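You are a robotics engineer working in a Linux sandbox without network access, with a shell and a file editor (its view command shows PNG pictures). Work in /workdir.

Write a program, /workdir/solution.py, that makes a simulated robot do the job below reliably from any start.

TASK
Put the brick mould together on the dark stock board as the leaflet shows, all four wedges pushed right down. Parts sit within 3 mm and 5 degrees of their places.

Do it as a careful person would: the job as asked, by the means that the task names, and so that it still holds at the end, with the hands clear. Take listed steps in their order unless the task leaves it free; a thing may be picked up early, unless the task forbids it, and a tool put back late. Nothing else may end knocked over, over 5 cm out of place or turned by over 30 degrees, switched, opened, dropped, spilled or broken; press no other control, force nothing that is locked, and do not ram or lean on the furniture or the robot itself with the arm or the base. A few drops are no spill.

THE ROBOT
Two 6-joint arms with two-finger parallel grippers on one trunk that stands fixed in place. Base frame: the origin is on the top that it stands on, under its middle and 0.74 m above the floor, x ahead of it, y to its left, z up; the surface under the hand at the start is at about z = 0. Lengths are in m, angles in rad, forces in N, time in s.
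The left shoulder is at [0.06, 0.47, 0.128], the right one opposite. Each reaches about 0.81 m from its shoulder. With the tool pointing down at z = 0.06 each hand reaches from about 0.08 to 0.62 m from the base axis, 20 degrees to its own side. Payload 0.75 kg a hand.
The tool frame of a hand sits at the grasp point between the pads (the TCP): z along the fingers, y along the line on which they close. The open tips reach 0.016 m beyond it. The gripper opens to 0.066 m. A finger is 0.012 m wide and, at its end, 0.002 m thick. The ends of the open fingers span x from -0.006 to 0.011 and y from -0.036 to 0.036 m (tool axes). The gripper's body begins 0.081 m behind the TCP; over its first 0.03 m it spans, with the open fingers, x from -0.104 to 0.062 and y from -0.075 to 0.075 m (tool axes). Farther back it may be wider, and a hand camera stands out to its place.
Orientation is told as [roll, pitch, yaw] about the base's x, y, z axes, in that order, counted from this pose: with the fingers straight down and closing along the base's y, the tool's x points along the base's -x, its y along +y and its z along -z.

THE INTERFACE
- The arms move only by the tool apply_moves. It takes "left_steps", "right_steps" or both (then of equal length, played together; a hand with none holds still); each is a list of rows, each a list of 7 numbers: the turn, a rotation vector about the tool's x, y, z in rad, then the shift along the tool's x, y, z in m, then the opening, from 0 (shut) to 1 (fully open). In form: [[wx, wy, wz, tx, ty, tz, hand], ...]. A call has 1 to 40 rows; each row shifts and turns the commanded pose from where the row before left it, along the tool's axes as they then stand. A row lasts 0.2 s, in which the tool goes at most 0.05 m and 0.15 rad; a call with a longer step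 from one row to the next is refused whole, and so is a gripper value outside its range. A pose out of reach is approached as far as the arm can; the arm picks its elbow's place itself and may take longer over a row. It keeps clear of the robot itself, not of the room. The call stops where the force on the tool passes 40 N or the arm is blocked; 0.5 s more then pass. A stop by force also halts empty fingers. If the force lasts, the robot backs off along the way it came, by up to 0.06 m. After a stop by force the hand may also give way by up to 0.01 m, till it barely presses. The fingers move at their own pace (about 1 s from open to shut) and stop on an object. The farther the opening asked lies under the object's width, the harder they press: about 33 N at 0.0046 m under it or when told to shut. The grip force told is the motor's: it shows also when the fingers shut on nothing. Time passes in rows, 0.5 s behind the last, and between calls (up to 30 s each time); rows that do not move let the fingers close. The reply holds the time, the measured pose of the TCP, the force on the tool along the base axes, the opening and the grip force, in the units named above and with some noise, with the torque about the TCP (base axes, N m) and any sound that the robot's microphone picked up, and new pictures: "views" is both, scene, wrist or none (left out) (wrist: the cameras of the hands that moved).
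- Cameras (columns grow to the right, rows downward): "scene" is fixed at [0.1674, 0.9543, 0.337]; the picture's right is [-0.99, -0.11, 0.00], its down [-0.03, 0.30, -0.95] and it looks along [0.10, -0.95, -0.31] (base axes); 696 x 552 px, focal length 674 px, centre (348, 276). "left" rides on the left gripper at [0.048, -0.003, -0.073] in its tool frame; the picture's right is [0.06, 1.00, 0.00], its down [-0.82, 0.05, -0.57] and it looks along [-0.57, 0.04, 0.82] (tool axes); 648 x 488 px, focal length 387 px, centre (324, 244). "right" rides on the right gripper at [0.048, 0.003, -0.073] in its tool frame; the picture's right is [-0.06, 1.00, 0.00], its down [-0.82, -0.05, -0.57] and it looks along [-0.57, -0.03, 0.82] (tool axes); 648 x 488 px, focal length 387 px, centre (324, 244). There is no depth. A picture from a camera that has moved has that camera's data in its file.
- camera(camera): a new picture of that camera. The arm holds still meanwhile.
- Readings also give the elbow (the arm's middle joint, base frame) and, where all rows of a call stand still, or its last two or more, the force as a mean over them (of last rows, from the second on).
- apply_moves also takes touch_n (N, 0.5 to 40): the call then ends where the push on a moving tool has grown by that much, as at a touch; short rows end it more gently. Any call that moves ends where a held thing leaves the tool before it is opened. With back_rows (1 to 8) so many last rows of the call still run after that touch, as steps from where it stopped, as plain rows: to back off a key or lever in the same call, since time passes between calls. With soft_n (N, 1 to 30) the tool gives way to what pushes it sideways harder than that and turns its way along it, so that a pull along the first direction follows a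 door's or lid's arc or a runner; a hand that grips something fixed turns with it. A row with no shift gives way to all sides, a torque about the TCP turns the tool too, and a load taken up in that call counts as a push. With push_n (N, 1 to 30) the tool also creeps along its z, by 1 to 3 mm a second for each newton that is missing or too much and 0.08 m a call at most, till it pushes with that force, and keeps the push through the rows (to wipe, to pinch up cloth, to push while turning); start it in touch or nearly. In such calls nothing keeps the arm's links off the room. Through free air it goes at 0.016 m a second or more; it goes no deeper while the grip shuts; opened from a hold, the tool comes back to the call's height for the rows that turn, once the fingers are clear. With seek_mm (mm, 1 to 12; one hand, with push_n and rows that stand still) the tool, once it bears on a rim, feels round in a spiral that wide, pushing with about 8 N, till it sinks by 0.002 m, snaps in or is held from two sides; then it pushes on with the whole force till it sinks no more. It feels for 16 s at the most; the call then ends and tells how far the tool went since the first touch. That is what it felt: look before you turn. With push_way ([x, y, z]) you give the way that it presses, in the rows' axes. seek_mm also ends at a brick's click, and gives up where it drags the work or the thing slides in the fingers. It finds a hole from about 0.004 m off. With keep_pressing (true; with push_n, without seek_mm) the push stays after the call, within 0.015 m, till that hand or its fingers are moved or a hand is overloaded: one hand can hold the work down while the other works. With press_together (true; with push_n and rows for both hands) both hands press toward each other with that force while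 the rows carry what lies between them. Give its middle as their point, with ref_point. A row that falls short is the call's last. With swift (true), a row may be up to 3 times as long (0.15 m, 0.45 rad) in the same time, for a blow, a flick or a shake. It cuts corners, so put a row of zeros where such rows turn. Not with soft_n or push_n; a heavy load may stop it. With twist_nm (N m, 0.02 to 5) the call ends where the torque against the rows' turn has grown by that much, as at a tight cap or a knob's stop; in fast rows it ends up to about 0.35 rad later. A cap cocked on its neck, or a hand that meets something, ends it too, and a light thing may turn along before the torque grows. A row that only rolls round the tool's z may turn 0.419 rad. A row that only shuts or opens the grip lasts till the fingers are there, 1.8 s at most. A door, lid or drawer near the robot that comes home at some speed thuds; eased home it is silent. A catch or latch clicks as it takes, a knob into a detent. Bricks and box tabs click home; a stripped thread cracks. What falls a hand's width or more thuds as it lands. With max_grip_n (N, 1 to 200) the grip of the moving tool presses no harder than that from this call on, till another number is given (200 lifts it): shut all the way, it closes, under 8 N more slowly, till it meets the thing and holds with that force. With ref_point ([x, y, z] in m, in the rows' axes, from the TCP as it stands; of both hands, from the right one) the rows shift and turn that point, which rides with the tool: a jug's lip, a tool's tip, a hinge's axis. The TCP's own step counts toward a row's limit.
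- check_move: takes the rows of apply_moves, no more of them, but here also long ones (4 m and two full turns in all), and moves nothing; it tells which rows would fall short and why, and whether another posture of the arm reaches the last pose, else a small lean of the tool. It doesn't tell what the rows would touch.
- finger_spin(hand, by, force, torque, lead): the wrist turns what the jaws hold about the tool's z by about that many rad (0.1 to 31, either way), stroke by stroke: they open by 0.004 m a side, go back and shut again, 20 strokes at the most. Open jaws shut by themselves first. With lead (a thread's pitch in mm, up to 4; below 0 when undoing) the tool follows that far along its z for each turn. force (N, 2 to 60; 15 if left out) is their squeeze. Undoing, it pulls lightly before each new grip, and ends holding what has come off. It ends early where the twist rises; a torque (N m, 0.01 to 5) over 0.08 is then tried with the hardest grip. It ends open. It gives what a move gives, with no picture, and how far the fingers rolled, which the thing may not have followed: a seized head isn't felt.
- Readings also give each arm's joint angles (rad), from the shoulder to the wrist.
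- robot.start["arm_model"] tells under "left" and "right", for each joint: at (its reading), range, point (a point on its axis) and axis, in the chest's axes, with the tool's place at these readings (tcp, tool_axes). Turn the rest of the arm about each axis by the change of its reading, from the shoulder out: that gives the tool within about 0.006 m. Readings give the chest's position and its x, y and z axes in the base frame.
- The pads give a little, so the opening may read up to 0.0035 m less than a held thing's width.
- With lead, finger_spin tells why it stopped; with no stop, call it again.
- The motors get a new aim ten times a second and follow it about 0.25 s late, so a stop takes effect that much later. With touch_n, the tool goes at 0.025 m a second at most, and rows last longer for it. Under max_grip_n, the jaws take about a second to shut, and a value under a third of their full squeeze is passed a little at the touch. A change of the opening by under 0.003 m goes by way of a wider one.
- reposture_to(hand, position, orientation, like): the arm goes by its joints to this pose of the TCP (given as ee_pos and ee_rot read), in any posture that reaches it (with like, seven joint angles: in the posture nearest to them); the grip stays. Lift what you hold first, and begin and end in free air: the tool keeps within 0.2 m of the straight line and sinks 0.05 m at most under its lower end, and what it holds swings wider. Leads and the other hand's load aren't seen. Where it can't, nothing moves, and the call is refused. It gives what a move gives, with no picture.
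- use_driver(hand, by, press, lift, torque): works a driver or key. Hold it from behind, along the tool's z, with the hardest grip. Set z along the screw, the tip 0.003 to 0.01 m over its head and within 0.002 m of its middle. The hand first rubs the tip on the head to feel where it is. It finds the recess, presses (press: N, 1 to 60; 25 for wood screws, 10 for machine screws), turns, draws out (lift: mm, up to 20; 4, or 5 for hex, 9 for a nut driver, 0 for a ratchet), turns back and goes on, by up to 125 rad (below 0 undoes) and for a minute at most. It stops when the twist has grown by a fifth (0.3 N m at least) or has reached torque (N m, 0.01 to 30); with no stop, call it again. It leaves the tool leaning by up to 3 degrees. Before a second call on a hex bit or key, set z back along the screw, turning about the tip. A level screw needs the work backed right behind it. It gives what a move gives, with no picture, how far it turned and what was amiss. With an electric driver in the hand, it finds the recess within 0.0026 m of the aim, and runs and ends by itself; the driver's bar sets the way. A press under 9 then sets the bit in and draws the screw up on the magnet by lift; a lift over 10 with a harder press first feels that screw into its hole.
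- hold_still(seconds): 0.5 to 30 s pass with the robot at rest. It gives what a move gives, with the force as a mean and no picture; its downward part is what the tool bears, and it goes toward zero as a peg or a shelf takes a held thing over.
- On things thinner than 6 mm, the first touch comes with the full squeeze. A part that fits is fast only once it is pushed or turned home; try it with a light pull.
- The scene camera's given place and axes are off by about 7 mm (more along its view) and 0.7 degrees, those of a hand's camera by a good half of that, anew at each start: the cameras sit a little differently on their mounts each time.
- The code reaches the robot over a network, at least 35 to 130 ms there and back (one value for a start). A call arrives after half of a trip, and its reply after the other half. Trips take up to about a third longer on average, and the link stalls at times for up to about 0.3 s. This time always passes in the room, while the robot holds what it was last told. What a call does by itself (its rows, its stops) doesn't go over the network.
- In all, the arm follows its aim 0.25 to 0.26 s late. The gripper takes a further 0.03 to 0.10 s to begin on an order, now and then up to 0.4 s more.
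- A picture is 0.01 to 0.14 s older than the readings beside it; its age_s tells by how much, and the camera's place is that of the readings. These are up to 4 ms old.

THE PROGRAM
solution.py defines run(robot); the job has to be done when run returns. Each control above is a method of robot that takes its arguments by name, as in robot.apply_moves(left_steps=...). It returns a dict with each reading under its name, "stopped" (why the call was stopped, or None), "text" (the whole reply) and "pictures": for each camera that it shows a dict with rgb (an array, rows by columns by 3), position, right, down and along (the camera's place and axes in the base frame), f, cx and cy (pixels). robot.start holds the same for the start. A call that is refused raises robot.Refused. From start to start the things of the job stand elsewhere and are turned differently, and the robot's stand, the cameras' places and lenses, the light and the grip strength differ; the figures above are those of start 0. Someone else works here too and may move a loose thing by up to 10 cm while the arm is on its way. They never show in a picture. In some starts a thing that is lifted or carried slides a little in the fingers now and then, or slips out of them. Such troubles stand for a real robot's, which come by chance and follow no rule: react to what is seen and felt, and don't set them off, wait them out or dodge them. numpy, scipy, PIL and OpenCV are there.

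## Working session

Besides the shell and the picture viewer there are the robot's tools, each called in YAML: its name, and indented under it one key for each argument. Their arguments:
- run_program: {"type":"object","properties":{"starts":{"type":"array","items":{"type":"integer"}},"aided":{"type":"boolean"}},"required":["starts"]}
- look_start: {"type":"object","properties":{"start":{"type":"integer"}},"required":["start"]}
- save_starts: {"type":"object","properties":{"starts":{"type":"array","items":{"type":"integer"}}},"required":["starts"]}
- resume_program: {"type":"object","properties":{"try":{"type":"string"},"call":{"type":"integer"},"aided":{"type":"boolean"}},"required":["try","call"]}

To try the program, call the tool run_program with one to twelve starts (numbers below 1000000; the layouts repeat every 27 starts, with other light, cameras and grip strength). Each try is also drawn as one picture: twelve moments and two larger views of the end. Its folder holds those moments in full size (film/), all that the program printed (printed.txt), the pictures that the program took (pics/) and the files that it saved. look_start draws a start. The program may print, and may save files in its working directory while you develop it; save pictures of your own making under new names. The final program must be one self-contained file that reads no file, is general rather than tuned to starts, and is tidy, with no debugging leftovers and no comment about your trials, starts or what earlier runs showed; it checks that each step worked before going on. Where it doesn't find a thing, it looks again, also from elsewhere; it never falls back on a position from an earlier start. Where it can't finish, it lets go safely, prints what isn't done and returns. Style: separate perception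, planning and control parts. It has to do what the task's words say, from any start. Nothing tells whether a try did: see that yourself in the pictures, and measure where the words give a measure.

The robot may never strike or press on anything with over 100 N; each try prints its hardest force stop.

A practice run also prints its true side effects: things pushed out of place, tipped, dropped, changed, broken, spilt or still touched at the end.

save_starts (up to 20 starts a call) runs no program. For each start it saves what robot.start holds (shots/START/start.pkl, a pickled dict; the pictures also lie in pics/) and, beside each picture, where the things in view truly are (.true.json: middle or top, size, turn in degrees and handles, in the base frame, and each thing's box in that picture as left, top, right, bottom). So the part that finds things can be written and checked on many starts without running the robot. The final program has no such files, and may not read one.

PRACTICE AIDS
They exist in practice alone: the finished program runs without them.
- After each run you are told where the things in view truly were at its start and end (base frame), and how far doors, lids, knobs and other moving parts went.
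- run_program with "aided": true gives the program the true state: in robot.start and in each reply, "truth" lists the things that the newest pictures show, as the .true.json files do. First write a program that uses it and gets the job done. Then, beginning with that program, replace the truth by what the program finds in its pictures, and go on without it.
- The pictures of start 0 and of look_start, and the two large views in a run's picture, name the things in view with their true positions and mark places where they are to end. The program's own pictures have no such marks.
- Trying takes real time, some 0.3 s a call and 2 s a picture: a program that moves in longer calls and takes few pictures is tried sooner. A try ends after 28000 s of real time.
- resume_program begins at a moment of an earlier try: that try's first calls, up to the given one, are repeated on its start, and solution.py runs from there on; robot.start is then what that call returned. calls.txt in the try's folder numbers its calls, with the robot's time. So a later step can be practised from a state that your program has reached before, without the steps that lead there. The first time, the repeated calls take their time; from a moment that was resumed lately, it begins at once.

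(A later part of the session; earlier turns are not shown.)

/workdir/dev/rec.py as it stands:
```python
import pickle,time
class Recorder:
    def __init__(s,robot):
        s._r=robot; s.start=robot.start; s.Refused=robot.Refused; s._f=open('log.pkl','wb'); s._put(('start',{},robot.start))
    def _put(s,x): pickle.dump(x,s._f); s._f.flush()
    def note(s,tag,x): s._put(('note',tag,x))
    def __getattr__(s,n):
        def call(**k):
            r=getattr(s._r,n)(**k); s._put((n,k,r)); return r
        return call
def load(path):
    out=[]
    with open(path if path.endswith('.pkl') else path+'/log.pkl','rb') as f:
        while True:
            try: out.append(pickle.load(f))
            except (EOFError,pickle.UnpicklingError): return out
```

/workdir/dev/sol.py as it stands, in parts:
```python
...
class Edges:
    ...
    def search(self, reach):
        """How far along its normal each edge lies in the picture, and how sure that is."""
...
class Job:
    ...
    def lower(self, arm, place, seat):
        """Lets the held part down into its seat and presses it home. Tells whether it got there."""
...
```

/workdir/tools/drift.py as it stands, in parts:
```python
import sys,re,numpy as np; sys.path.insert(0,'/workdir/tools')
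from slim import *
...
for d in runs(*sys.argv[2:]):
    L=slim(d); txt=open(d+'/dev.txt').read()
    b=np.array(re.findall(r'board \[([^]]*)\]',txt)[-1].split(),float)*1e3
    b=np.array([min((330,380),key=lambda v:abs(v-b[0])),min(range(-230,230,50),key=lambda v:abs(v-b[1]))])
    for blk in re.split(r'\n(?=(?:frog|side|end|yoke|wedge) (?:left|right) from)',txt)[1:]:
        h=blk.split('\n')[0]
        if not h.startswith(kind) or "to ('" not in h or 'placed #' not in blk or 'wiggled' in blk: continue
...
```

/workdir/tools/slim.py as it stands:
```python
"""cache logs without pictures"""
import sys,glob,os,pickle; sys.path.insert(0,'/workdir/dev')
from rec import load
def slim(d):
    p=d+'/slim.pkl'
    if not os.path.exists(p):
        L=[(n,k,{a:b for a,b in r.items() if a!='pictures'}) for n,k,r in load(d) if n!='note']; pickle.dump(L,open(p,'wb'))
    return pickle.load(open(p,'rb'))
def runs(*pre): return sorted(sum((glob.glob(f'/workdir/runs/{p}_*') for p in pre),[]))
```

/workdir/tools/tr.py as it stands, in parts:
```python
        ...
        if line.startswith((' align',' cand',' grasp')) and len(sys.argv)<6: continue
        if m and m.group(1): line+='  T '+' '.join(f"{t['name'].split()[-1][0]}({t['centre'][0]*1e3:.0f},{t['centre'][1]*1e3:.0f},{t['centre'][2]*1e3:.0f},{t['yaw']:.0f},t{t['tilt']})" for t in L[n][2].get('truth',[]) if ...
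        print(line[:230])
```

```bash
cd /workdir && ls dev/resume.py 2>&1; export OMP_NUM_THREADS=1 OPENBLAS_NUM_THREADS=1 && python3 - <<'E'
import sys,re,numpy as np; sys.path.insert(0,'/workdir/tools')
from slim import *
for d in runs('023','026','027'):
    txt=open(d+'/dev.txt').read()
    for blk in re.split(r'\n(?=(?:frog|side|end|yoke|wedge) (?:left|right) from)',txt)[1:]:
        if blk.startswith(('side','frog')) and ('wiggled' in blk or blk.count('align 0')>1):
            L=slim(d); print(d[-8:],blk.split('\n')[0][:70])
            for line in blk.split('\n')[4:]:
                line=re.sub(r' +',' ',re.sub(r' slop \[[^]]*\]| moved \[[^]]*\]','',line))
                if line.startswith((' align',' look',' sight','surv',' holder')): continue
                m=re.search(r'#(\d+)',line)
                if m: line+=' T '+' '.join(f"({t['centre'][0]*1e3:.0f},{t['centre'][1]*1e3:.0f},{t['centre'][2]*1e3:.0f},{t['yaw']:.0f},t{t['tilt']})" for t in L[int(m.group(1))][2].get('truth',[]) if t['name'].split()[-1 if blk[0]=='s' else 0]==blk[:4] and t['centre'][2]>(.063 if blk[0]=='s' else .044))
                print('  ',re.sub(r'(lower.*|wiggled.*) \[.*',r'\1',line)[:130])
E
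```

```text
ls: cannot access 'dev/resume.py': No such file or directory
_start57 side left from [0.337 0.29  0.041] to ('side', 0) lean 20 cost 1.8 t 1
    held #66 0.94 grip [-0.3 -0. -1. 10.7 12.3 -0.8] T (335,289,142,4,t0)
    held #69 0.96/0.82 grip [-1.8 -0. 0.7 -2.3 1.9 0.2] T (443,70,118,-90,t0)
    held #71 0.94/0.84 grip [ 0.5 0. 0. 1.7 -2.2 0.2] T (443,69,85,-90,t0)
    lower 5 at 7.6 miss 0.5
    lower -4 at 3.9 miss 1.9
    wiggled at 1.0 miss 1.2
    placed #82 0.96/0.91 T 
start105 frog left from [ 0.221 -0.066  0.01 ] to ('frog', 0) lean 20 cost 1.4 
    held #18 0.96 grip [ 0.2 -0. -0.2 4. -3.9 -1.3] T (220,-64,121,-109,t1)
    held #21 0.96/0.89 grip [-0.1 0. 0. -0.2 1.6 0.1] T (376,19,80,-90,t0)
    held #23 0.96/0.85 grip [-0. -0. 0. -0.3 0.4 -0.4] T (379,19,64,-90,t0)
    lower 4 at 5.0 miss 1.0
    lower -4 at 4.6 miss 1.3
    wiggled at 4.0 miss 1.6
    held #32 0.93/0.90 grip [ 2.1 -0. -3.3 -0.2 10.1 8.3] T (381,20,67,-89,t0)
    held #34 0.93/0.86 grip [-0. -0. -0. 0.2 1. 0.1] T (379,21,59,-90,t1)
    lower 4 at 0.5 miss 1.1
    lower -4 at 0.4 miss 1.4
    placed #42 0.97/0.86 T 
_start89 side right from [ 0.4   -0.212  0.041] to ('side', 1) lean 10 cost 1.6
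    held #42 0.91 grip [ 0.3 0. -1.6 2.3 2.5 -0.5] T (402,-210,148,-179,t1)
    held #45 0.95/0.78 grip [ 1.5 -0.1 0.9 -1.5 -9.7 -0.7] T (319,20,114,90,t1)
    held #47 0.94/0.78 grip [-0.2 -0. 0.1 0.8 3.3 0. ] T (315,20,84,90,t1)
    lower 5 at 4.1 miss 1.3
    lower -4 at 4.0 miss 1.2
    wiggled at 0.1 miss 1.9
    placed #56 0.95/0.89 T 
start120 side right from [ 0.383 -0.215  0.041] to ('side', 1) lean 10 cost 1.7
    held #66 0.93 grip [ 0.1 -0.1 -0.4 -1.3 19.3 -5.6] T (388,-214,149,178,t1)
    held #69 0.94/0.59 grip [ 1.3 0. 0.9 -4.3 -23.3 -1.2] T (315,20,112,90,t1)
    held #71 0.94/0.79 grip [-0.3 0. -0.2 -1.5 1.9 0.4] T (315,17,80,90,t1)
    lower 5 at 4.3 miss 1.5
    lower -4 at 3.9 miss 1.0
    wiggled at 3.7 miss 1.2
    held #80 0.97/0.80 grip [ 0. 0. 0.1 -6. -16.5 1.4] T (318,22,96,90,t2)
    held #82 0.92/0.75 grip [-0.2 -0. -0. 1.5 1.1 0.3] T (318,20,83,90,t0)
    lower 5 at 4.0 miss 1.0
    lower -4 at 3.9 miss 0.5
    wiggled at -0.0 miss 1.0
    placed #93 0.95/0.88 T 
start121 side left from [0.406 0.26  0.041] to ('side', 0) lean 25 cost 2.5 t 1
    held #68 0.92 grip [-0.6 0. 0.1 11. 3.8 -2.5] T (413,261,146,0,t0)
    held #71 0.93/0.80 grip [-0.8 0. 0.4 2.2 1.1 -0.9] T (446,20,115,-90,t1)
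    held #73 0.94/0.88 grip [ 0.6 -0. -0.2 0.7 -1.3 -0.7] T (443,21,82,-90,t1)
    lower 5 at 2.1 miss 0.9
    lower -4 at 2.2 miss 1.4
    wiggled at 2.0 miss 2.1
    held #82 0.94/0.84 grip [ -0.9 0. -2.5 -13.6 -5.5 5.8] T (445,19,90,-90,t0)
    held #84 0.94/0.81 grip [-0.1 -0. 0.1 -0.2 -0.5 0.4] T (441,21,84,-90,t0)
    lower 5 at 2.7 miss 1.9
    lower -4 at -0.4 miss 0.9
    placed #94 0.98/0.91 T 
start126 side left from [0.31  0.164 0.041] to ('side', 1) lean 25 cost 2.4 t 1
    held #66 0.91 grip [ 0.2 0. -0.5 -5.1 4.6 5. ] T (315,163,150,-2,t1)
    held #69 0.91/0.63 grip [ 1.2 0.1 1.1 0.5 -11.1 0.5] T (315,-80,112,90,t0)
    held #71 0.84/0.80 grip [-0.6 -0.1 -0.4 3.7 0.3 0.8] T (315,-79,81,90,t1)
    lower 5 at 5.6 miss 0.2
    lower -4 at 3.9 miss 0.7
    wiggled at -0.3 miss 0.7
    placed #82 0.95/0.85 T 
start130 side right from [ 0.361 -0.157  0.041] to ('side', 1) lean 20 cost 2.6
    held #69 0.95 grip [ 0.4 0.1 -1.1 8.2 7.4 -1. ] T (362,-155,148,180,t1)
    held #72 0.90/0.73 grip [ 0.7 -0.1 1. 2.9 -8.6 2.9] T (313,66,100,90,t1)
    held #74 0.88/0.75 grip [-0.4 -0. -0.2 0.9 1.6 0.8] T (316,69,83,90,t1)
    lower 5 at 4.6 miss 2.0
    lower -4 at 4.7 miss 2.7
    wiggled at -0.3 miss 1.6
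    placed #85 0.94/0.82 T 
start131 side right from [ 0.386 -0.161  0.041] to ('side', 1) lean 20 cost 3.2
    held #81 0.95 grip [ 0.4 -0.1 -1.1 -4.6 8.5 -3.1] T (382,-158,145,-176,t0)
    held #84 0.93/0.75 grip [ 3.3 0.1 -5. 1.7 -14.7 2.4] T (316,67,105,90,t0)
    held #86 0.85/0.77 grip [-0.4 -0. -0.2 1.7 2.2 0.8] T (316,70,84,90,t1)
    lower 5 at 10.2 miss 0.5
    lower -4 at 10.0 miss 1.6
    wiggled at 5.4 miss 1.4
    held #94 0.94/0.77 grip [ 2.4 0. -5.3 0.9 7.6 -0.7] T (316,72,89,90,t1)
    held #96 0.90/0.78 grip [-0.2 0. -0.1 0.7 -0.3 0.6] T (317,71,85,90,t0)
    lower 5 at 4.0 miss 1.1
    lower -4 at 0.2 miss 1.3
    placed #104 0.94/0.79 T 
start134 frog right from [0.191 0.032 0.01 ] to ('frog', 0) lean 10 cost 1.2 t 
    held #18 0.94 grip [-0.3 -0. -0. -1.4 3.1 -4.3] T (189,34,121,-76,t1)
    held #21 0.96/0.85 grip [-0.1 0. 0.1 -1.1 -1.7 0.5] T (381,-28,82,-90,t1)
    held #23 0.97/0.86 grip [-0. 0. 0. -0.6 -0.3 0.1] T (378,-30,61,-90,t1)
    lower 4 at 3.1 miss 0.6
    lower -4 at 2.9 miss 1.1
    wiggled at 3.0 miss 1.3
    held #31 0.95/0.87 grip [-0.6 0. -2.4 0.1 -9.3 0.7] T (381,-28,70,-90,t1)
    held #33 0.95/0.80 grip [-0. 0. 0. -0. 0. 0.] T (379,-30,61,-90,t0)
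    lower 4 at 3.0 miss 1.2
    lower -4 at 0.3 miss 1.0
    placed #41 0.98/0.82 T 
```

```bash
cd /workdir; ls; wc -l solution.py; awk 'length>110' solution.py | wc -l; cat tools/build.py; ls dev; ls runs | tail -5
```

```text
dev
out
pics
runs
shots
solution.py
src
start0
tools
1990 solution.py
11
import glob,sys,re
src='\n\n'.join(open(f).read().rstrip('\n')+'\n' for f in sorted(glob.glob('/workdir/src/m*.py')))
open('/workdir/dev/sol.py','w').write(src+'\n\nimport devhooks as DEV\n')
final=''.join(l for l in src.splitlines(True) if not l.rstrip().endswith('#DEV'))
open('/workdir/dev/final.py','w').write(final)
if 'final' in sys.argv: open('/workdir/solution.py','w').write(final)
if 'dev' in sys.argv: open('/workdir/solution.py','w').write(src+'\n\nimport sys; sys.path.insert(0,"/workdir/dev"); import devhooks as DEV; DEV.S=sys.modules.get(__name__) or type("M",(),{})(); DEV.G=globals(); print=DEV.dprint\n')
print(final.count('\n'),'lines')
__pycache__
devhooks.py
final.py
kin.py
rec.py
rig.py
sol.py
solids.py
027_start133
027_start134
028_start0
029_start0
030_start117
```

```bash
cd /workdir; sed -n 1,520p solution.py
```

```text
"""Puts the brick mould together on its stock board.

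The order is the leaflet's: frog block, sides, ends, yokes, wedges. Every pose is measured by
fitting solid models to the edges in the hand cameras' pictures; the board, which is bolted down,
also serves to calibrate the arms. The file has five parts: geometry, perception, planning,
control, and the job itself. Lengths are in metres unless a name or comment says millimetres.
"""
import collections
import contextlib
import copy
import functools
import itertools
import operator

import cv2
import numpy as np
from scipy.optimize import linear_sum_assignment
from scipy.spatial import ConvexHull, cKDTree
from scipy.spatial.transform import Rotation

# ======================================================================================
# Geometry: poses, solids, the parts and their places, the arms' linkage
# ======================================================================================

MM = 1e-3
UP = np.array([0.0, 0.0, 1.0])
FINGERS_DOWN = np.diag([-1.0, 1.0, -1.0])
HANDS = ("left", "right")


def rotation(vector):
    return cv2.Rodrigues(np.asarray(vector, float))[0]


def rotation_vector(matrix):
    return Rotation.from_matrix(matrix).as_rotvec()


def pose(position=(0, 0, 0), axes=None):
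    """A 4x4 pose."""
    out = np.eye(4)
    out[:3, 3] = position
    if axes is not None:
        out[:3, :3] = axes
    return out


def flat_pose(x, y, z, yaw):
    return pose((x, y, z), rotation((0, 0, yaw)))


def inverse(frame):
    return pose(-frame[:3, :3].T @ frame[:3, 3], frame[:3, :3].T)


def moved(frame, points):
    return points @ frame[:3, :3].T + frame[:3, 3]


def nudged(frame, step):
    """The frame shifted by step[:3] and turned by step[3:], both in its own axes."""
    return frame @ pose(step[:3], rotation(step[3:]))


def difference(frame, other):
    """The step that nudges frame onto other."""
    step = inverse(frame) @ other
    return np.r_[step[:3, 3], rotation_vector(step[:3, :3])]


def shifted(frame, shift):
    return pose(frame[:3, 3] + shift, frame[:3, :3])


def raised(frame, height):
    return shifted(frame, UP * height)


def backed(tool, distance):
    return shifted(tool, -distance * tool[:3, 2])


def yaw_of(frame):
    return np.arctan2(frame[1, 0], frame[0, 0])


def tilt_of(frame):
    return np.arccos(np.clip(frame[2, 2], -1, 1))


def wrapped(angle, period=2 * np.pi):
    return (angle + period / 2) % period - period / 2


def blend(first, last, share):
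    """The pose that lies this share of the way along the straight line from first to last."""
    turn = rotation_vector(first[:3, :3].T @ last[:3, :3])
    return pose(first[:3, 3] + share * (last[:3, 3] - first[:3, 3]),
                first[:3, :3] @ rotation(share * turn))


def tool_pose(position, roll=0.0, pitch=0.0, yaw=0.0):
    return pose(position, Rotation.from_euler("xyz", (roll, pitch, yaw)).as_matrix() @ FINGERS_DOWN)


TABLE, WOOD, GREY, RED, BLUE, YELLOW, VAGUE = range(7)


class Shape:
    """A body of convex solids, each given as (corners in millimetres, colour).

    A VAGUE solid hides and obstructs like any other, but its edges are not looked for.
    """

    def __init__(self, solids):
        self.colours = np.array([colour for _, colour in solids])
        self.corners = np.vstack([corners for corners, _ in solids]) * MM
        self.low, self.high = self.corners.min(0), self.corners.max(0)
        hulls = [self._hull(corners * MM) for corners, _ in solids]
        self.planes = np.tile([0.0, 0.0, 0.0, -1.0], (len(hulls), max(len(p) for p, _ in hulls), 1))
        samples = []
        for solid, (planes, edges) in enumerate(hulls):
            self.planes[solid, :len(planes)] = planes
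            for first, last, faces in edges:
                length = np.linalg.norm(last - first)
                if length > 2.5 * MM:
                    count = max(1, round(min(length / (2 * MM), 10 + length / (4 * MM))))
                    samples += [np.r_[first + (last - first) * (k + 0.5) / count,
                                      (last - first) / length, length / count, solid, faces]
                                for k in range(count)]
        samples = np.array(samples)
        self.edge_points, self.edge_ways = samples[:, :3], samples[:, 3:6]
        self.edge_steps, self.edge_owners = samples[:, 6], samples[:, 7:].astype(int)
        self.outline = spread_out(np.vstack([self.corners, self.edge_points]), 12 * MM)

    @staticmethod
    def _hull(corners):
        planes = []
        for plane in ConvexHull(corners).equations:
            if not any(np.abs(plane - known).max() < 1e-6 for known in planes):
                planes.append(plane)
        planes = np.array(planes)
        on = np.abs(corners @ planes[:, :3].T + planes[:, 3]) < 1e-7
        edges = []
        for a, b in itertools.combinations(range(len(planes)), 2):
            shared = corners[on[:, a] & on[:, b]]
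            if len(shared) >= 2:
                along = shared @ np.cross(planes[a, :3], planes[b, :3])
                edges.append((shared[along.argmin()], shared[along.argmax()], (a, b)))
        return planes, edges

    def cast(self, origin, rays):
        """For each ray, how far along it the body is first met, on which solid and which face."""
        depth = np.full(len(rays), np.inf)
        solid, face = np.zeros((2, len(rays)), int)
        with np.errstate(all="ignore"):
            a, b = (self.low - origin) / rays, (self.high - origin) / rays
            near = np.nonzero(np.maximum(np.minimum(a, b).max(1), 0) <= np.maximum(a, b).min(1))[0]
            if len(near):
                slope = np.tensordot(rays[near], self.planes[..., :3], (1, 2))
                reach = -(self.planes[..., :3] @ origin + self.planes[..., 3]) / slope
                entries = np.where(slope < 0, reach, -np.inf)
                entry = entries.max(2)
                entry[(entry > np.where(slope >= 0, reach, np.inf).min(2)) | (entry <= 0)] = np.inf
                first, rows = entry.argmin(1), np.arange(len(near))
                depth[near], solid[near] = entry[rows, first], first
                face[near] = entries[rows, first].argmax(1)
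        return depth, solid, face

    def solid_distances(self, points):
        """A lower bound of each point's distance from each solid; negative inside."""
        return (np.tensordot(points, self.planes[..., :3], (1, 2)) + self.planes[..., 3]).max(2)

    def distance(self, points, far=0.06):
        """The least distance of the points from the body, at most far."""
        near = points[np.maximum(self.low - points, points - self.high).max(1) < far]
        return min(far, self.solid_distances(near).min()) if len(near) else far


def spread_out(points, spacing):
    """A subset of the points, earlier ones first, no two of them closer than the spacing."""
    kept = []
    while len(points):
        kept.append(points[0])
        points = points[np.linalg.norm(points - points[0], axis=1) > spacing]
    return np.array(kept)


def loft(*levels):
    """The corners of rectangles (z, x, y); x and y are each a range or a half width."""
    def ends(extent):
        return extent if isinstance(extent, tuple) else (-extent, extent)
    return np.array([(a, b, z) for z, x, y in levels for a in ends(x) for b in ends(y)], float)


def box(x, y, z):
    return loft((z[0], x, y), (z[1], x, y))


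def prism(sides, centre, *rings):
    angles = np.arange(sides) * 2 * np.pi / sides
    return np.array([(centre[0] + radius * np.cos(a), centre[1] + radius * np.sin(a), z)
                     for z, radius in rings for a in angles])


def mirrored(corners, colour, xs=(1, -1), ys=(1,)):
    return [(corners * [x, y, 1], colour) for x in xs for y in ys]


def board_solids():
    cleat = loft((20, (73.3, 84), (60, 120)), (28, (73.3, 84), (60, 120)),
                 (31, (75.5, 84), (60, 120)))
    stop = loft((20, (51.5, 75.5), (176, 186)), (28, (51.5, 75.5), (176, 186)),
                (31, (51.5, 75.5), (178.1, 186)))
    return [(box(99.4, 189.4, (0, 20)), WOOD),
            (loft((20, 54, 114), (30, 54, 114), (32, 52.8, 112.8)), GREY),
            *mirrored(cleat, WOOD, ys=(1, -1)), *mirrored(stop, WOOD, ys=(1, -1)),
            *mirrored(prism(6, (90.2, 30), (20, 5.75), (24.5, 5.75)), GREY, ys=(1, -1)),
            *mirrored(prism(6, (0, 50), (32, 4), (42, 2.5)), VAGUE, xs=(1,), ys=(1, -1))]


def side_solids():
    """The grooves are in the face towards +y."""
    solids = [*mirrored(box((146, 175), 9, (0, 77.5)), WOOD),
              *mirrored(box((171.2, 175), 9, (77.5, 82)), WOOD)]
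    for z, flare, colour in (((0, 80.5), 0, WOOD), ((80.5, 82), 1.15, GREY)):
        solids += [(box(146, (-9, 3.05), z), colour),
                   (loft((z[0], 114.6, (3.05, 9)), (z[1], 114.6 - flare, (3.05, 9))), colour),
                   *mirrored(loft((z[0], (131.6, 146), (3.05, 9)),
                                  (z[1], (131.6 + flare, 146), (3.05, 9))), colour)]
    return solids


def yoke_solids():
    plate = (30.5, 36.2)
    return [(box(73.5, 11.5, plate), BLUE), (box(40, 11.5, (36.2, 43)), BLUE),
            *mirrored(box((73.5, 85.6), (6.3, 11.5), plate), BLUE, ys=(1, -1)),
            *mirrored(box((85.6, 91.5), 11.5, plate), BLUE),
            *mirrored(box((86, 91.5), 11.5, (0, 30.5)), BLUE)]


SHAPES = {
    "board": Shape(board_solids()),
    "frog": Shape([(loft((0, 80, 26), (11, 80, 26), (20, 70, 16)), RED),
                   *mirrored(box((40.8, 59.2), 9.2, (19, 20.05)), YELLOW)]),
    "side": Shape(side_solids()),
    "end": Shape([(loft((0, 58, 6.5), (2, 60, 8), (80.65, 60, 8)), WOOD),
                  (box(60, 8, (80.65, 82)), GREY)]),
    "yoke": Shape(yoke_solids()),
    "wedge": Shape([(loft((42.2, 10, 10), (60, 10, 10), (62, 8.2, 8.2)), YELLOW),
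                    (loft((0, 2.8, 2.8), (25, 5.6, 5.6), (42.2, 5.85, 5.85)), WOOD)]),
    "holder": Shape([(box(49.5, 22, (0, 48)), WOOD)]),
    "leaflet": Shape([(loft((0, 96, 210), (264, (42, 44), 210)), GREY)]),
    "foot": Shape([(prism(8, (0, 0), (0, 108), (22, 108)), VAGUE),
                   (prism(8, (0, 0), (22, 82), (170, 82)), VAGUE)]),
    "pole": Shape([(prism(8, (0, 0), (0, 62), (70, 62)), VAGUE),
                   (loft((70, 32, 32), (600, (-150, -90), 32)), VAGUE)]),
}


Part = collections.namedtuple("Part", "count symmetry width opening grip_height entry hover press heft")

# In the leaflet's order. The entry is how far above its seat a part first meets what guides it,
# the hover how far above its seat it arrives, and the press how far below it the hand aims.
# The heft is the share by which it adds to the arm's sag.
PARTS = {
    "frog": Part(1, 2, 52 * MM, 66 * MM, 6.5 * MM, 11 * MM, 40 * MM, 4 * MM, 0.2),
    "side": Part(2, 1, 18 * MM, 36 * MM, 64 * MM, 12 * MM, 55 * MM, 4 * MM, 0.33),
    "end": Part(2, 2, 16 * MM, 34 * MM, 65 * MM, 82 * MM, 100 * MM, 4 * MM, 0.08),
    "yoke": Part(2, 2, 23 * MM, 40 * MM, 33 * MM, 5 * MM, 55 * MM, 4 * MM, 0.28),
    "wedge": Part(4, 4, 20 * MM, 38 * MM, 51.5 * MM, 42 * MM, 60 * MM, 7 * MM, 0),
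}


def design_places(kind):
    """The places of all the parts of a kind, in the board's frame."""
    places = {"frog": [(0, 0, 32, 90)],
              "side": [(63.5 * x, 0, 20, 90 * x) for x in (1, -1)],
              "end": [(0, 123 * y, 20, 0) for y in (1, -1)],
              "yoke": [(0, 158.5 * y, 67, 0) for y in (1, -1)],
              "wedge": [(79.5 * x, 158.5 * y, 61, 0) for y in (1, -1) for x in (1, -1)]}
    return [flat_pose(x * MM, y * MM, z * MM, np.radians(yaw)) for x, y, z, yaw in places[kind]]


class Linkage:
    """One arm's joints: waist, shoulder, elbow, forearm roll, wrist bend, tool roll.

    The limits keep the elbow well bent, as a nearly straight arm follows its commands badly.
    """

    LOW = np.array([-2.9, -1.5, 0.48, -1.6, 0.3, -3.0])
    HIGH = np.array([2.9, 1.36, 2.6, 1.6, 2.17, 3.0])

    def __init__(self, model, chest):
        points = np.array(model["point"]) + chest
        self.shoulder = points[1]
        self.upper = np.linalg.norm(points[3] - points[1])
        self.fore = np.linalg.norm(points[5] - points[3])
        self.hand = np.linalg.norm(np.array(model["tcp"]) + chest - points[5])

    def chain(self, q):
        """The tool's pose, the elbow's place and the wrist's place."""
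        arm = rotation((0, 0, q[0])) @ rotation((0, q[1], 0))
        elbow = self.shoulder + arm[:, 2] * self.upper
        arm = arm @ rotation((0, q[2], 0))
        wrist = elbow + arm[:, 2] * self.fore
        axes = arm @ rotation((0, 0, q[3])) @ rotation((0, q[4], 0)) @ rotation((0, 0, q[5]))
        return pose(wrist + axes[:, 2] * self.hand, axes), elbow, wrist

    def tool(self, q):
        return self.chain(q)[0]

    def joints(self, tool):
        """The elbow-up posture for a tool pose; a stretched arm where that is out of reach."""
        span = tool[:3, 3] - tool[:3, 2] * self.hand - self.shoulder
        cosine = (span @ span - self.upper ** 2 - self.fore ** 2) / (2 * self.upper * self.fore)
        elbow = np.arccos(np.clip(cosine, -1, 1))
        waist = np.arctan2(span[1], span[0])
        shoulder = (np.arctan2(np.hypot(span[0], span[1]), span[2])
                    - np.arctan2(self.fore * np.sin(elbow), self.upper + self.fore * np.cos(elbow)))
        rest = rotation((0, -shoulder - elbow, 0)) @ rotation((0, 0, -waist)) @ tool[:3, :3]
        return np.array([waist, shoulder, elbow, np.arctan2(rest[1, 2], rest[0, 2]),
                         np.arccos(np.clip(rest[2, 2], -1, 1)), np.arctan2(rest[2, 1], -rest[2, 0])])

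    def slack(self, q):
        """How far the posture is from the nearest joint limit; below zero it is beyond one."""
        outwards = self.upper * np.sin(q[1]) + self.fore * np.sin(q[1] + q[2])
        return min((q - self.LOW).min(), (self.HIGH - q).min(), 5 * (outwards - 0.11))

    def bones(self, q):
        """Points along the upper arm and the forearm."""
        _, elbow, wrist = self.chain(q)
        return np.vstack([np.linspace(self.shoulder, elbow, 7)[2:], np.linspace(elbow, wrist, 7)[1:]])


FULL_GAP = 66 * MM
PAD = np.array([2.9, 0, 12.5]) * MM

# One finger in the tool's axes, in millimetres, with y counted outwards from its pad.
FINGER_TIP = [(-2.0, 0, 16.4), (7.74, 0.12, 16.7), (7.6, 1.73, 17.4)]
FINGER_OUTLINE = [(FINGER_TIP[0], (-22.55, 5.76, -40), np.linspace(0.04, 0.98, 30)),
                  (FINGER_TIP[1], FINGER_TIP[0], np.linspace(0.15, 0.85, 8)),
                  ((14.24, 15.55, -15), FINGER_TIP[2], np.linspace(0.25, 0.96, 20)),
                  (FINGER_TIP[2], FINGER_TIP[1], np.array([0.4, 0.6]))]
FINGER_HULLS = [[*FINGER_TIP, (18.3, 24.1, -35), (-33.5, 8.8, -70), (0, 45, -60)],
                [(21.5, 5, -39.5), (21.5, 26, -38.5), (15, 38, -41), (-33.5, 8.8, -70), (0, 45, -60)]]
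FINGER_CARRIAGE = [(28, 19, -38.5), (28, 80, -38.5), (-33, 19, -70), (-33, 80, -70)]
KNUCKLES = np.array([(0, 40, -30), (0, -40, -30)]) * MM
BODY_HULLS = [loft((-81, (-104, 62), 75), (-111, (-130, 65), 75), (-200, (-130, 65), 75)),
              box((30, 75), 25, (-100, -60))]


def on_fingers(corners, gap):
    """Points of one finger, in the tool's axes on each of the two."""
    points = np.array(corners) * MM + (0, gap / 2, 0)
    return [points, points * (1, -1, 1)]


def finger_hulls(gap):
    return [points for corners in FINGER_HULLS for points in on_fingers(corners, gap)]


@functools.cache
def hand_shape(gap_mm):
    return Shape([(corners, VAGUE) for corners in
                  [points / MM for points in finger_hulls(gap_mm * MM)] + BODY_HULLS])


# ======================================================================================
# Perception: calibration, pictures, fitting solids to edges, finding things
# ======================================================================================


class Calibration:
    """Where a hand and its camera truly are in the posture that the motors report.

    The values are a shift and a turn of the arm's foot, an offset for each joint and a scale of the
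    focal length. The slop is what the newest picture showed of the tool's pose beyond them.
    """

    SPREAD = np.r_[[4 * MM] * 3, [0.012] * 3, [0.03] * 6, 0.003]

    def __init__(self, linkage, mount):
        self.linkage, self.mount = linkage, mount
        self.values = np.zeros(len(self.SPREAD))
        self.slop = np.zeros(6)
        self.colour_cast = np.zeros(2, np.float32)

    def _foot(self, values):
        shoulder = pose(self.linkage.shoulder)
        return nudged(shoulder, values[:6]) @ inverse(shoulder)

    def model(self, q, values):
        return self._foot(values) @ self.linkage.tool(q + values[6:12])

    def slopes(self, q):
        """How the tool moves, in its own axes, with each of the values."""
        tool = self.model(q, self.values)
        return np.array([difference(tool, self.model(q, self.values + change)) / 1e-5
                         for change in np.eye(len(self.values)) * 1e-5]).T

    def tool(self, q):
        return nudged(self.model(q, self.values), self.slop)

    def joints(self, tool):
        bare = inverse(self._foot(self.values)) @ tool @ inverse(nudged(np.eye(4), self.slop))
        return self.linkage.joints(bare) - self.values[6:12]


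CHROMA = np.float32([(-0.23, -0.22), (0.16, -0.45), (-0.07, -0.06), (0.75, -0.3), (-0.48, 0.35), (0.1, -1.35)])
CHROMA_SPREAD = np.float32([(0.07, 0.07), (0.11, 0.17), (0.06, 0.07), (0.2, 0.2), (0.18, 0.17), (0.14, 0.33)])


def chroma(rgb):
    logs = np.log(np.asarray(rgb, np.float32) + 6)
    return logs[..., ::2] - logs[..., 1:2]


def colour_shares(chromas):
    """How likely each pixel is to show each of the colours TABLE to YELLOW."""
    misses = [((chromas[..., 0] - mean[0]) / spread[0]) ** 2 + ((chromas[..., 1] - mean[1]) / spread[1]) ** 2
              for mean, spread in zip(CHROMA, CHROMA_SPREAD)]
    odds = np.exp(0.5 * (np.min(misses, axis=0) - misses))
    return odds / odds.sum(0)


def colour_cast(pictures):
    """A camera's tint, told from the green of the table, which fills most of these pictures."""
    chromas = np.vstack([chroma(cv2.blur(picture["rgb"], (5, 5))[::6, ::6]).reshape(-1, 2)
                         for picture in pictures])
    green = CHROMA[TABLE]
    for radius in (0.2, 0.12, 0.08, 0.08):
        green = chromas[np.linalg.norm(chromas - green, axis=1) < radius].mean(0)
    return green - CHROMA[TABLE]


def across(image, pixels, normals, offsets):
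    """The image along a short line across each edge, smoothed along the edge."""
    grid = (pixels[:, None] + offsets[:, None] * normals[:, None]).astype(np.float32)
    along = (normals[:, None, ::-1] * (1, -1)).astype(np.float32)
    return sum(cv2.remap(image, grid + step * along, None, cv2.INTER_LINEAR,
                         borderMode=cv2.BORDER_REPLICATE) for step in (-1.5, -0.5, 0.5, 1.5)) / 4


def peak_offsets(slopes, best, offsets):
    """Where each row of slopes peaks near its best column, to a fraction of a column."""
    a, b, c = (slopes[np.arange(len(best)), best + k] for k in (-1, 0, 1))
    part = np.clip(0.5 * (a - c) / np.minimum(a - 2 * b + c, -1e-6), -0.5, 0.5)
    return offsets[best] + part * (offsets[1] - offsets[0])


def levers(frame, points, gradients):
    """How a measure with these gradients at these points changes as the frame is nudged."""
    local = gradients @ frame[:3, :3]
    return np.hstack([local, np.cross(moved(inverse(frame), points), local)])


def robust_step(slopes, misses, weights, scales, known, spread):
    """The step that best cancels the misses, discounting wild ones and keeping known + step small."""
    step, prior = np.zeros(len(known)), spread ** -2.0
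    for _ in range(5):
        weighted = slopes.T * (weights / (1 + ((misses - slopes @ step) / scales) ** 2) ** 2)
        step = np.linalg.solve(weighted @ slopes + np.diag(prior), weighted @ misses - prior * known)
    return step


class Pinhole:
    def __init__(self, picture, frame):
        self.frame, self.focal = frame, picture["f"]
        self.centre = np.array([picture["cx"], picture["cy"]]) - 0.5

    def project(self, points):
        local = (points - self.frame[:3, 3]) @ self.frame[:3, :3]
        return local[:, :2] / np.maximum(local[:, 2:], 1e-3) * self.focal + self.centre, local[:, 2]

    def rays(self, pixels):
        return np.c_[(pixels - self.centre) / self.focal, np.ones(len(pixels))] @ self.frame[:3, :3].T

    def normals(self, points, ways):
        """Each edge's normal in the picture, and how little it is foreshortened."""
        pixels, depth = self.project(points)
        along = self.project(points + ways * MM)[0] - pixels
        length = np.linalg.norm(along, axis=1) + 1e-9
        return along[:, ::-1] * (-1, 1) / length[:, None], length * depth / (self.focal * MM)

    def gradients(self, points, normals):
        """By how many pixels each point's picture moves along its normal as the point moves."""
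        pixels, depth = self.project(points)
        local = np.c_[normals * self.focal, -(normals * (pixels - self.centre)).sum(1)]
        return local / depth[:, None] @ self.frame[:3, :3].T


def find_mount(pictures, gap, nominal):
    """The camera's true pose on its gripper, from the fingers' outline in the pictures' mean."""
    grey = np.mean([picture["rgb"].mean(2) for picture in pictures], axis=0).astype(np.float32)
    points, ways = [], []
    for first, last, shares in FINGER_OUTLINE:
        for sign, (a, b) in zip((1, -1), on_fingers([first, last], gap)):
            points += [a + share * (b - a) for share in shares]
            ways += [sign * (b - a) / np.linalg.norm(b - a)] * len(shares)
    points, ways, step = np.array(points), np.array(ways), np.zeros(6)
    for reach in (40, 30, 20, 12, 8, 4, 3, 2):
        camera = Pinhole(pictures[0], nudged(nominal, step))
        pixels, normals = camera.project(points)[0], camera.normals(points, ways)[0]
        offsets = np.arange(-reach - 3, reach + 3.1, 0.5)
        lines = across(grey, pixels, normals, offsets)
        rise = np.roll(lines, -2, 1) - np.roll(lines, 2, 1)
        best = 5 + (rise * (np.roll(lines, 4, 1) < 85))[:, 5:-5].argmax(1)
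        seen = (rise[np.arange(len(best)), best] > 12) & (pixels > 4).all(1) & (
            pixels < np.array(grey.shape[::-1]) - 5).all(1)
        scale = max(0.7, reach / 3)
        step += robust_step(-levers(camera.frame, points, camera.gradients(points, normals)),
                            peak_offsets(rise, best, offsets), seen / scale ** 2, scale, step,
                            np.array([3 * MM, 3 * MM, 5 * MM, 0.004, 0.004, 0.004]))
    return nudged(nominal, step)


Shot = collections.namedtuple("Shot", "calibration picture q gap other_arm")
```

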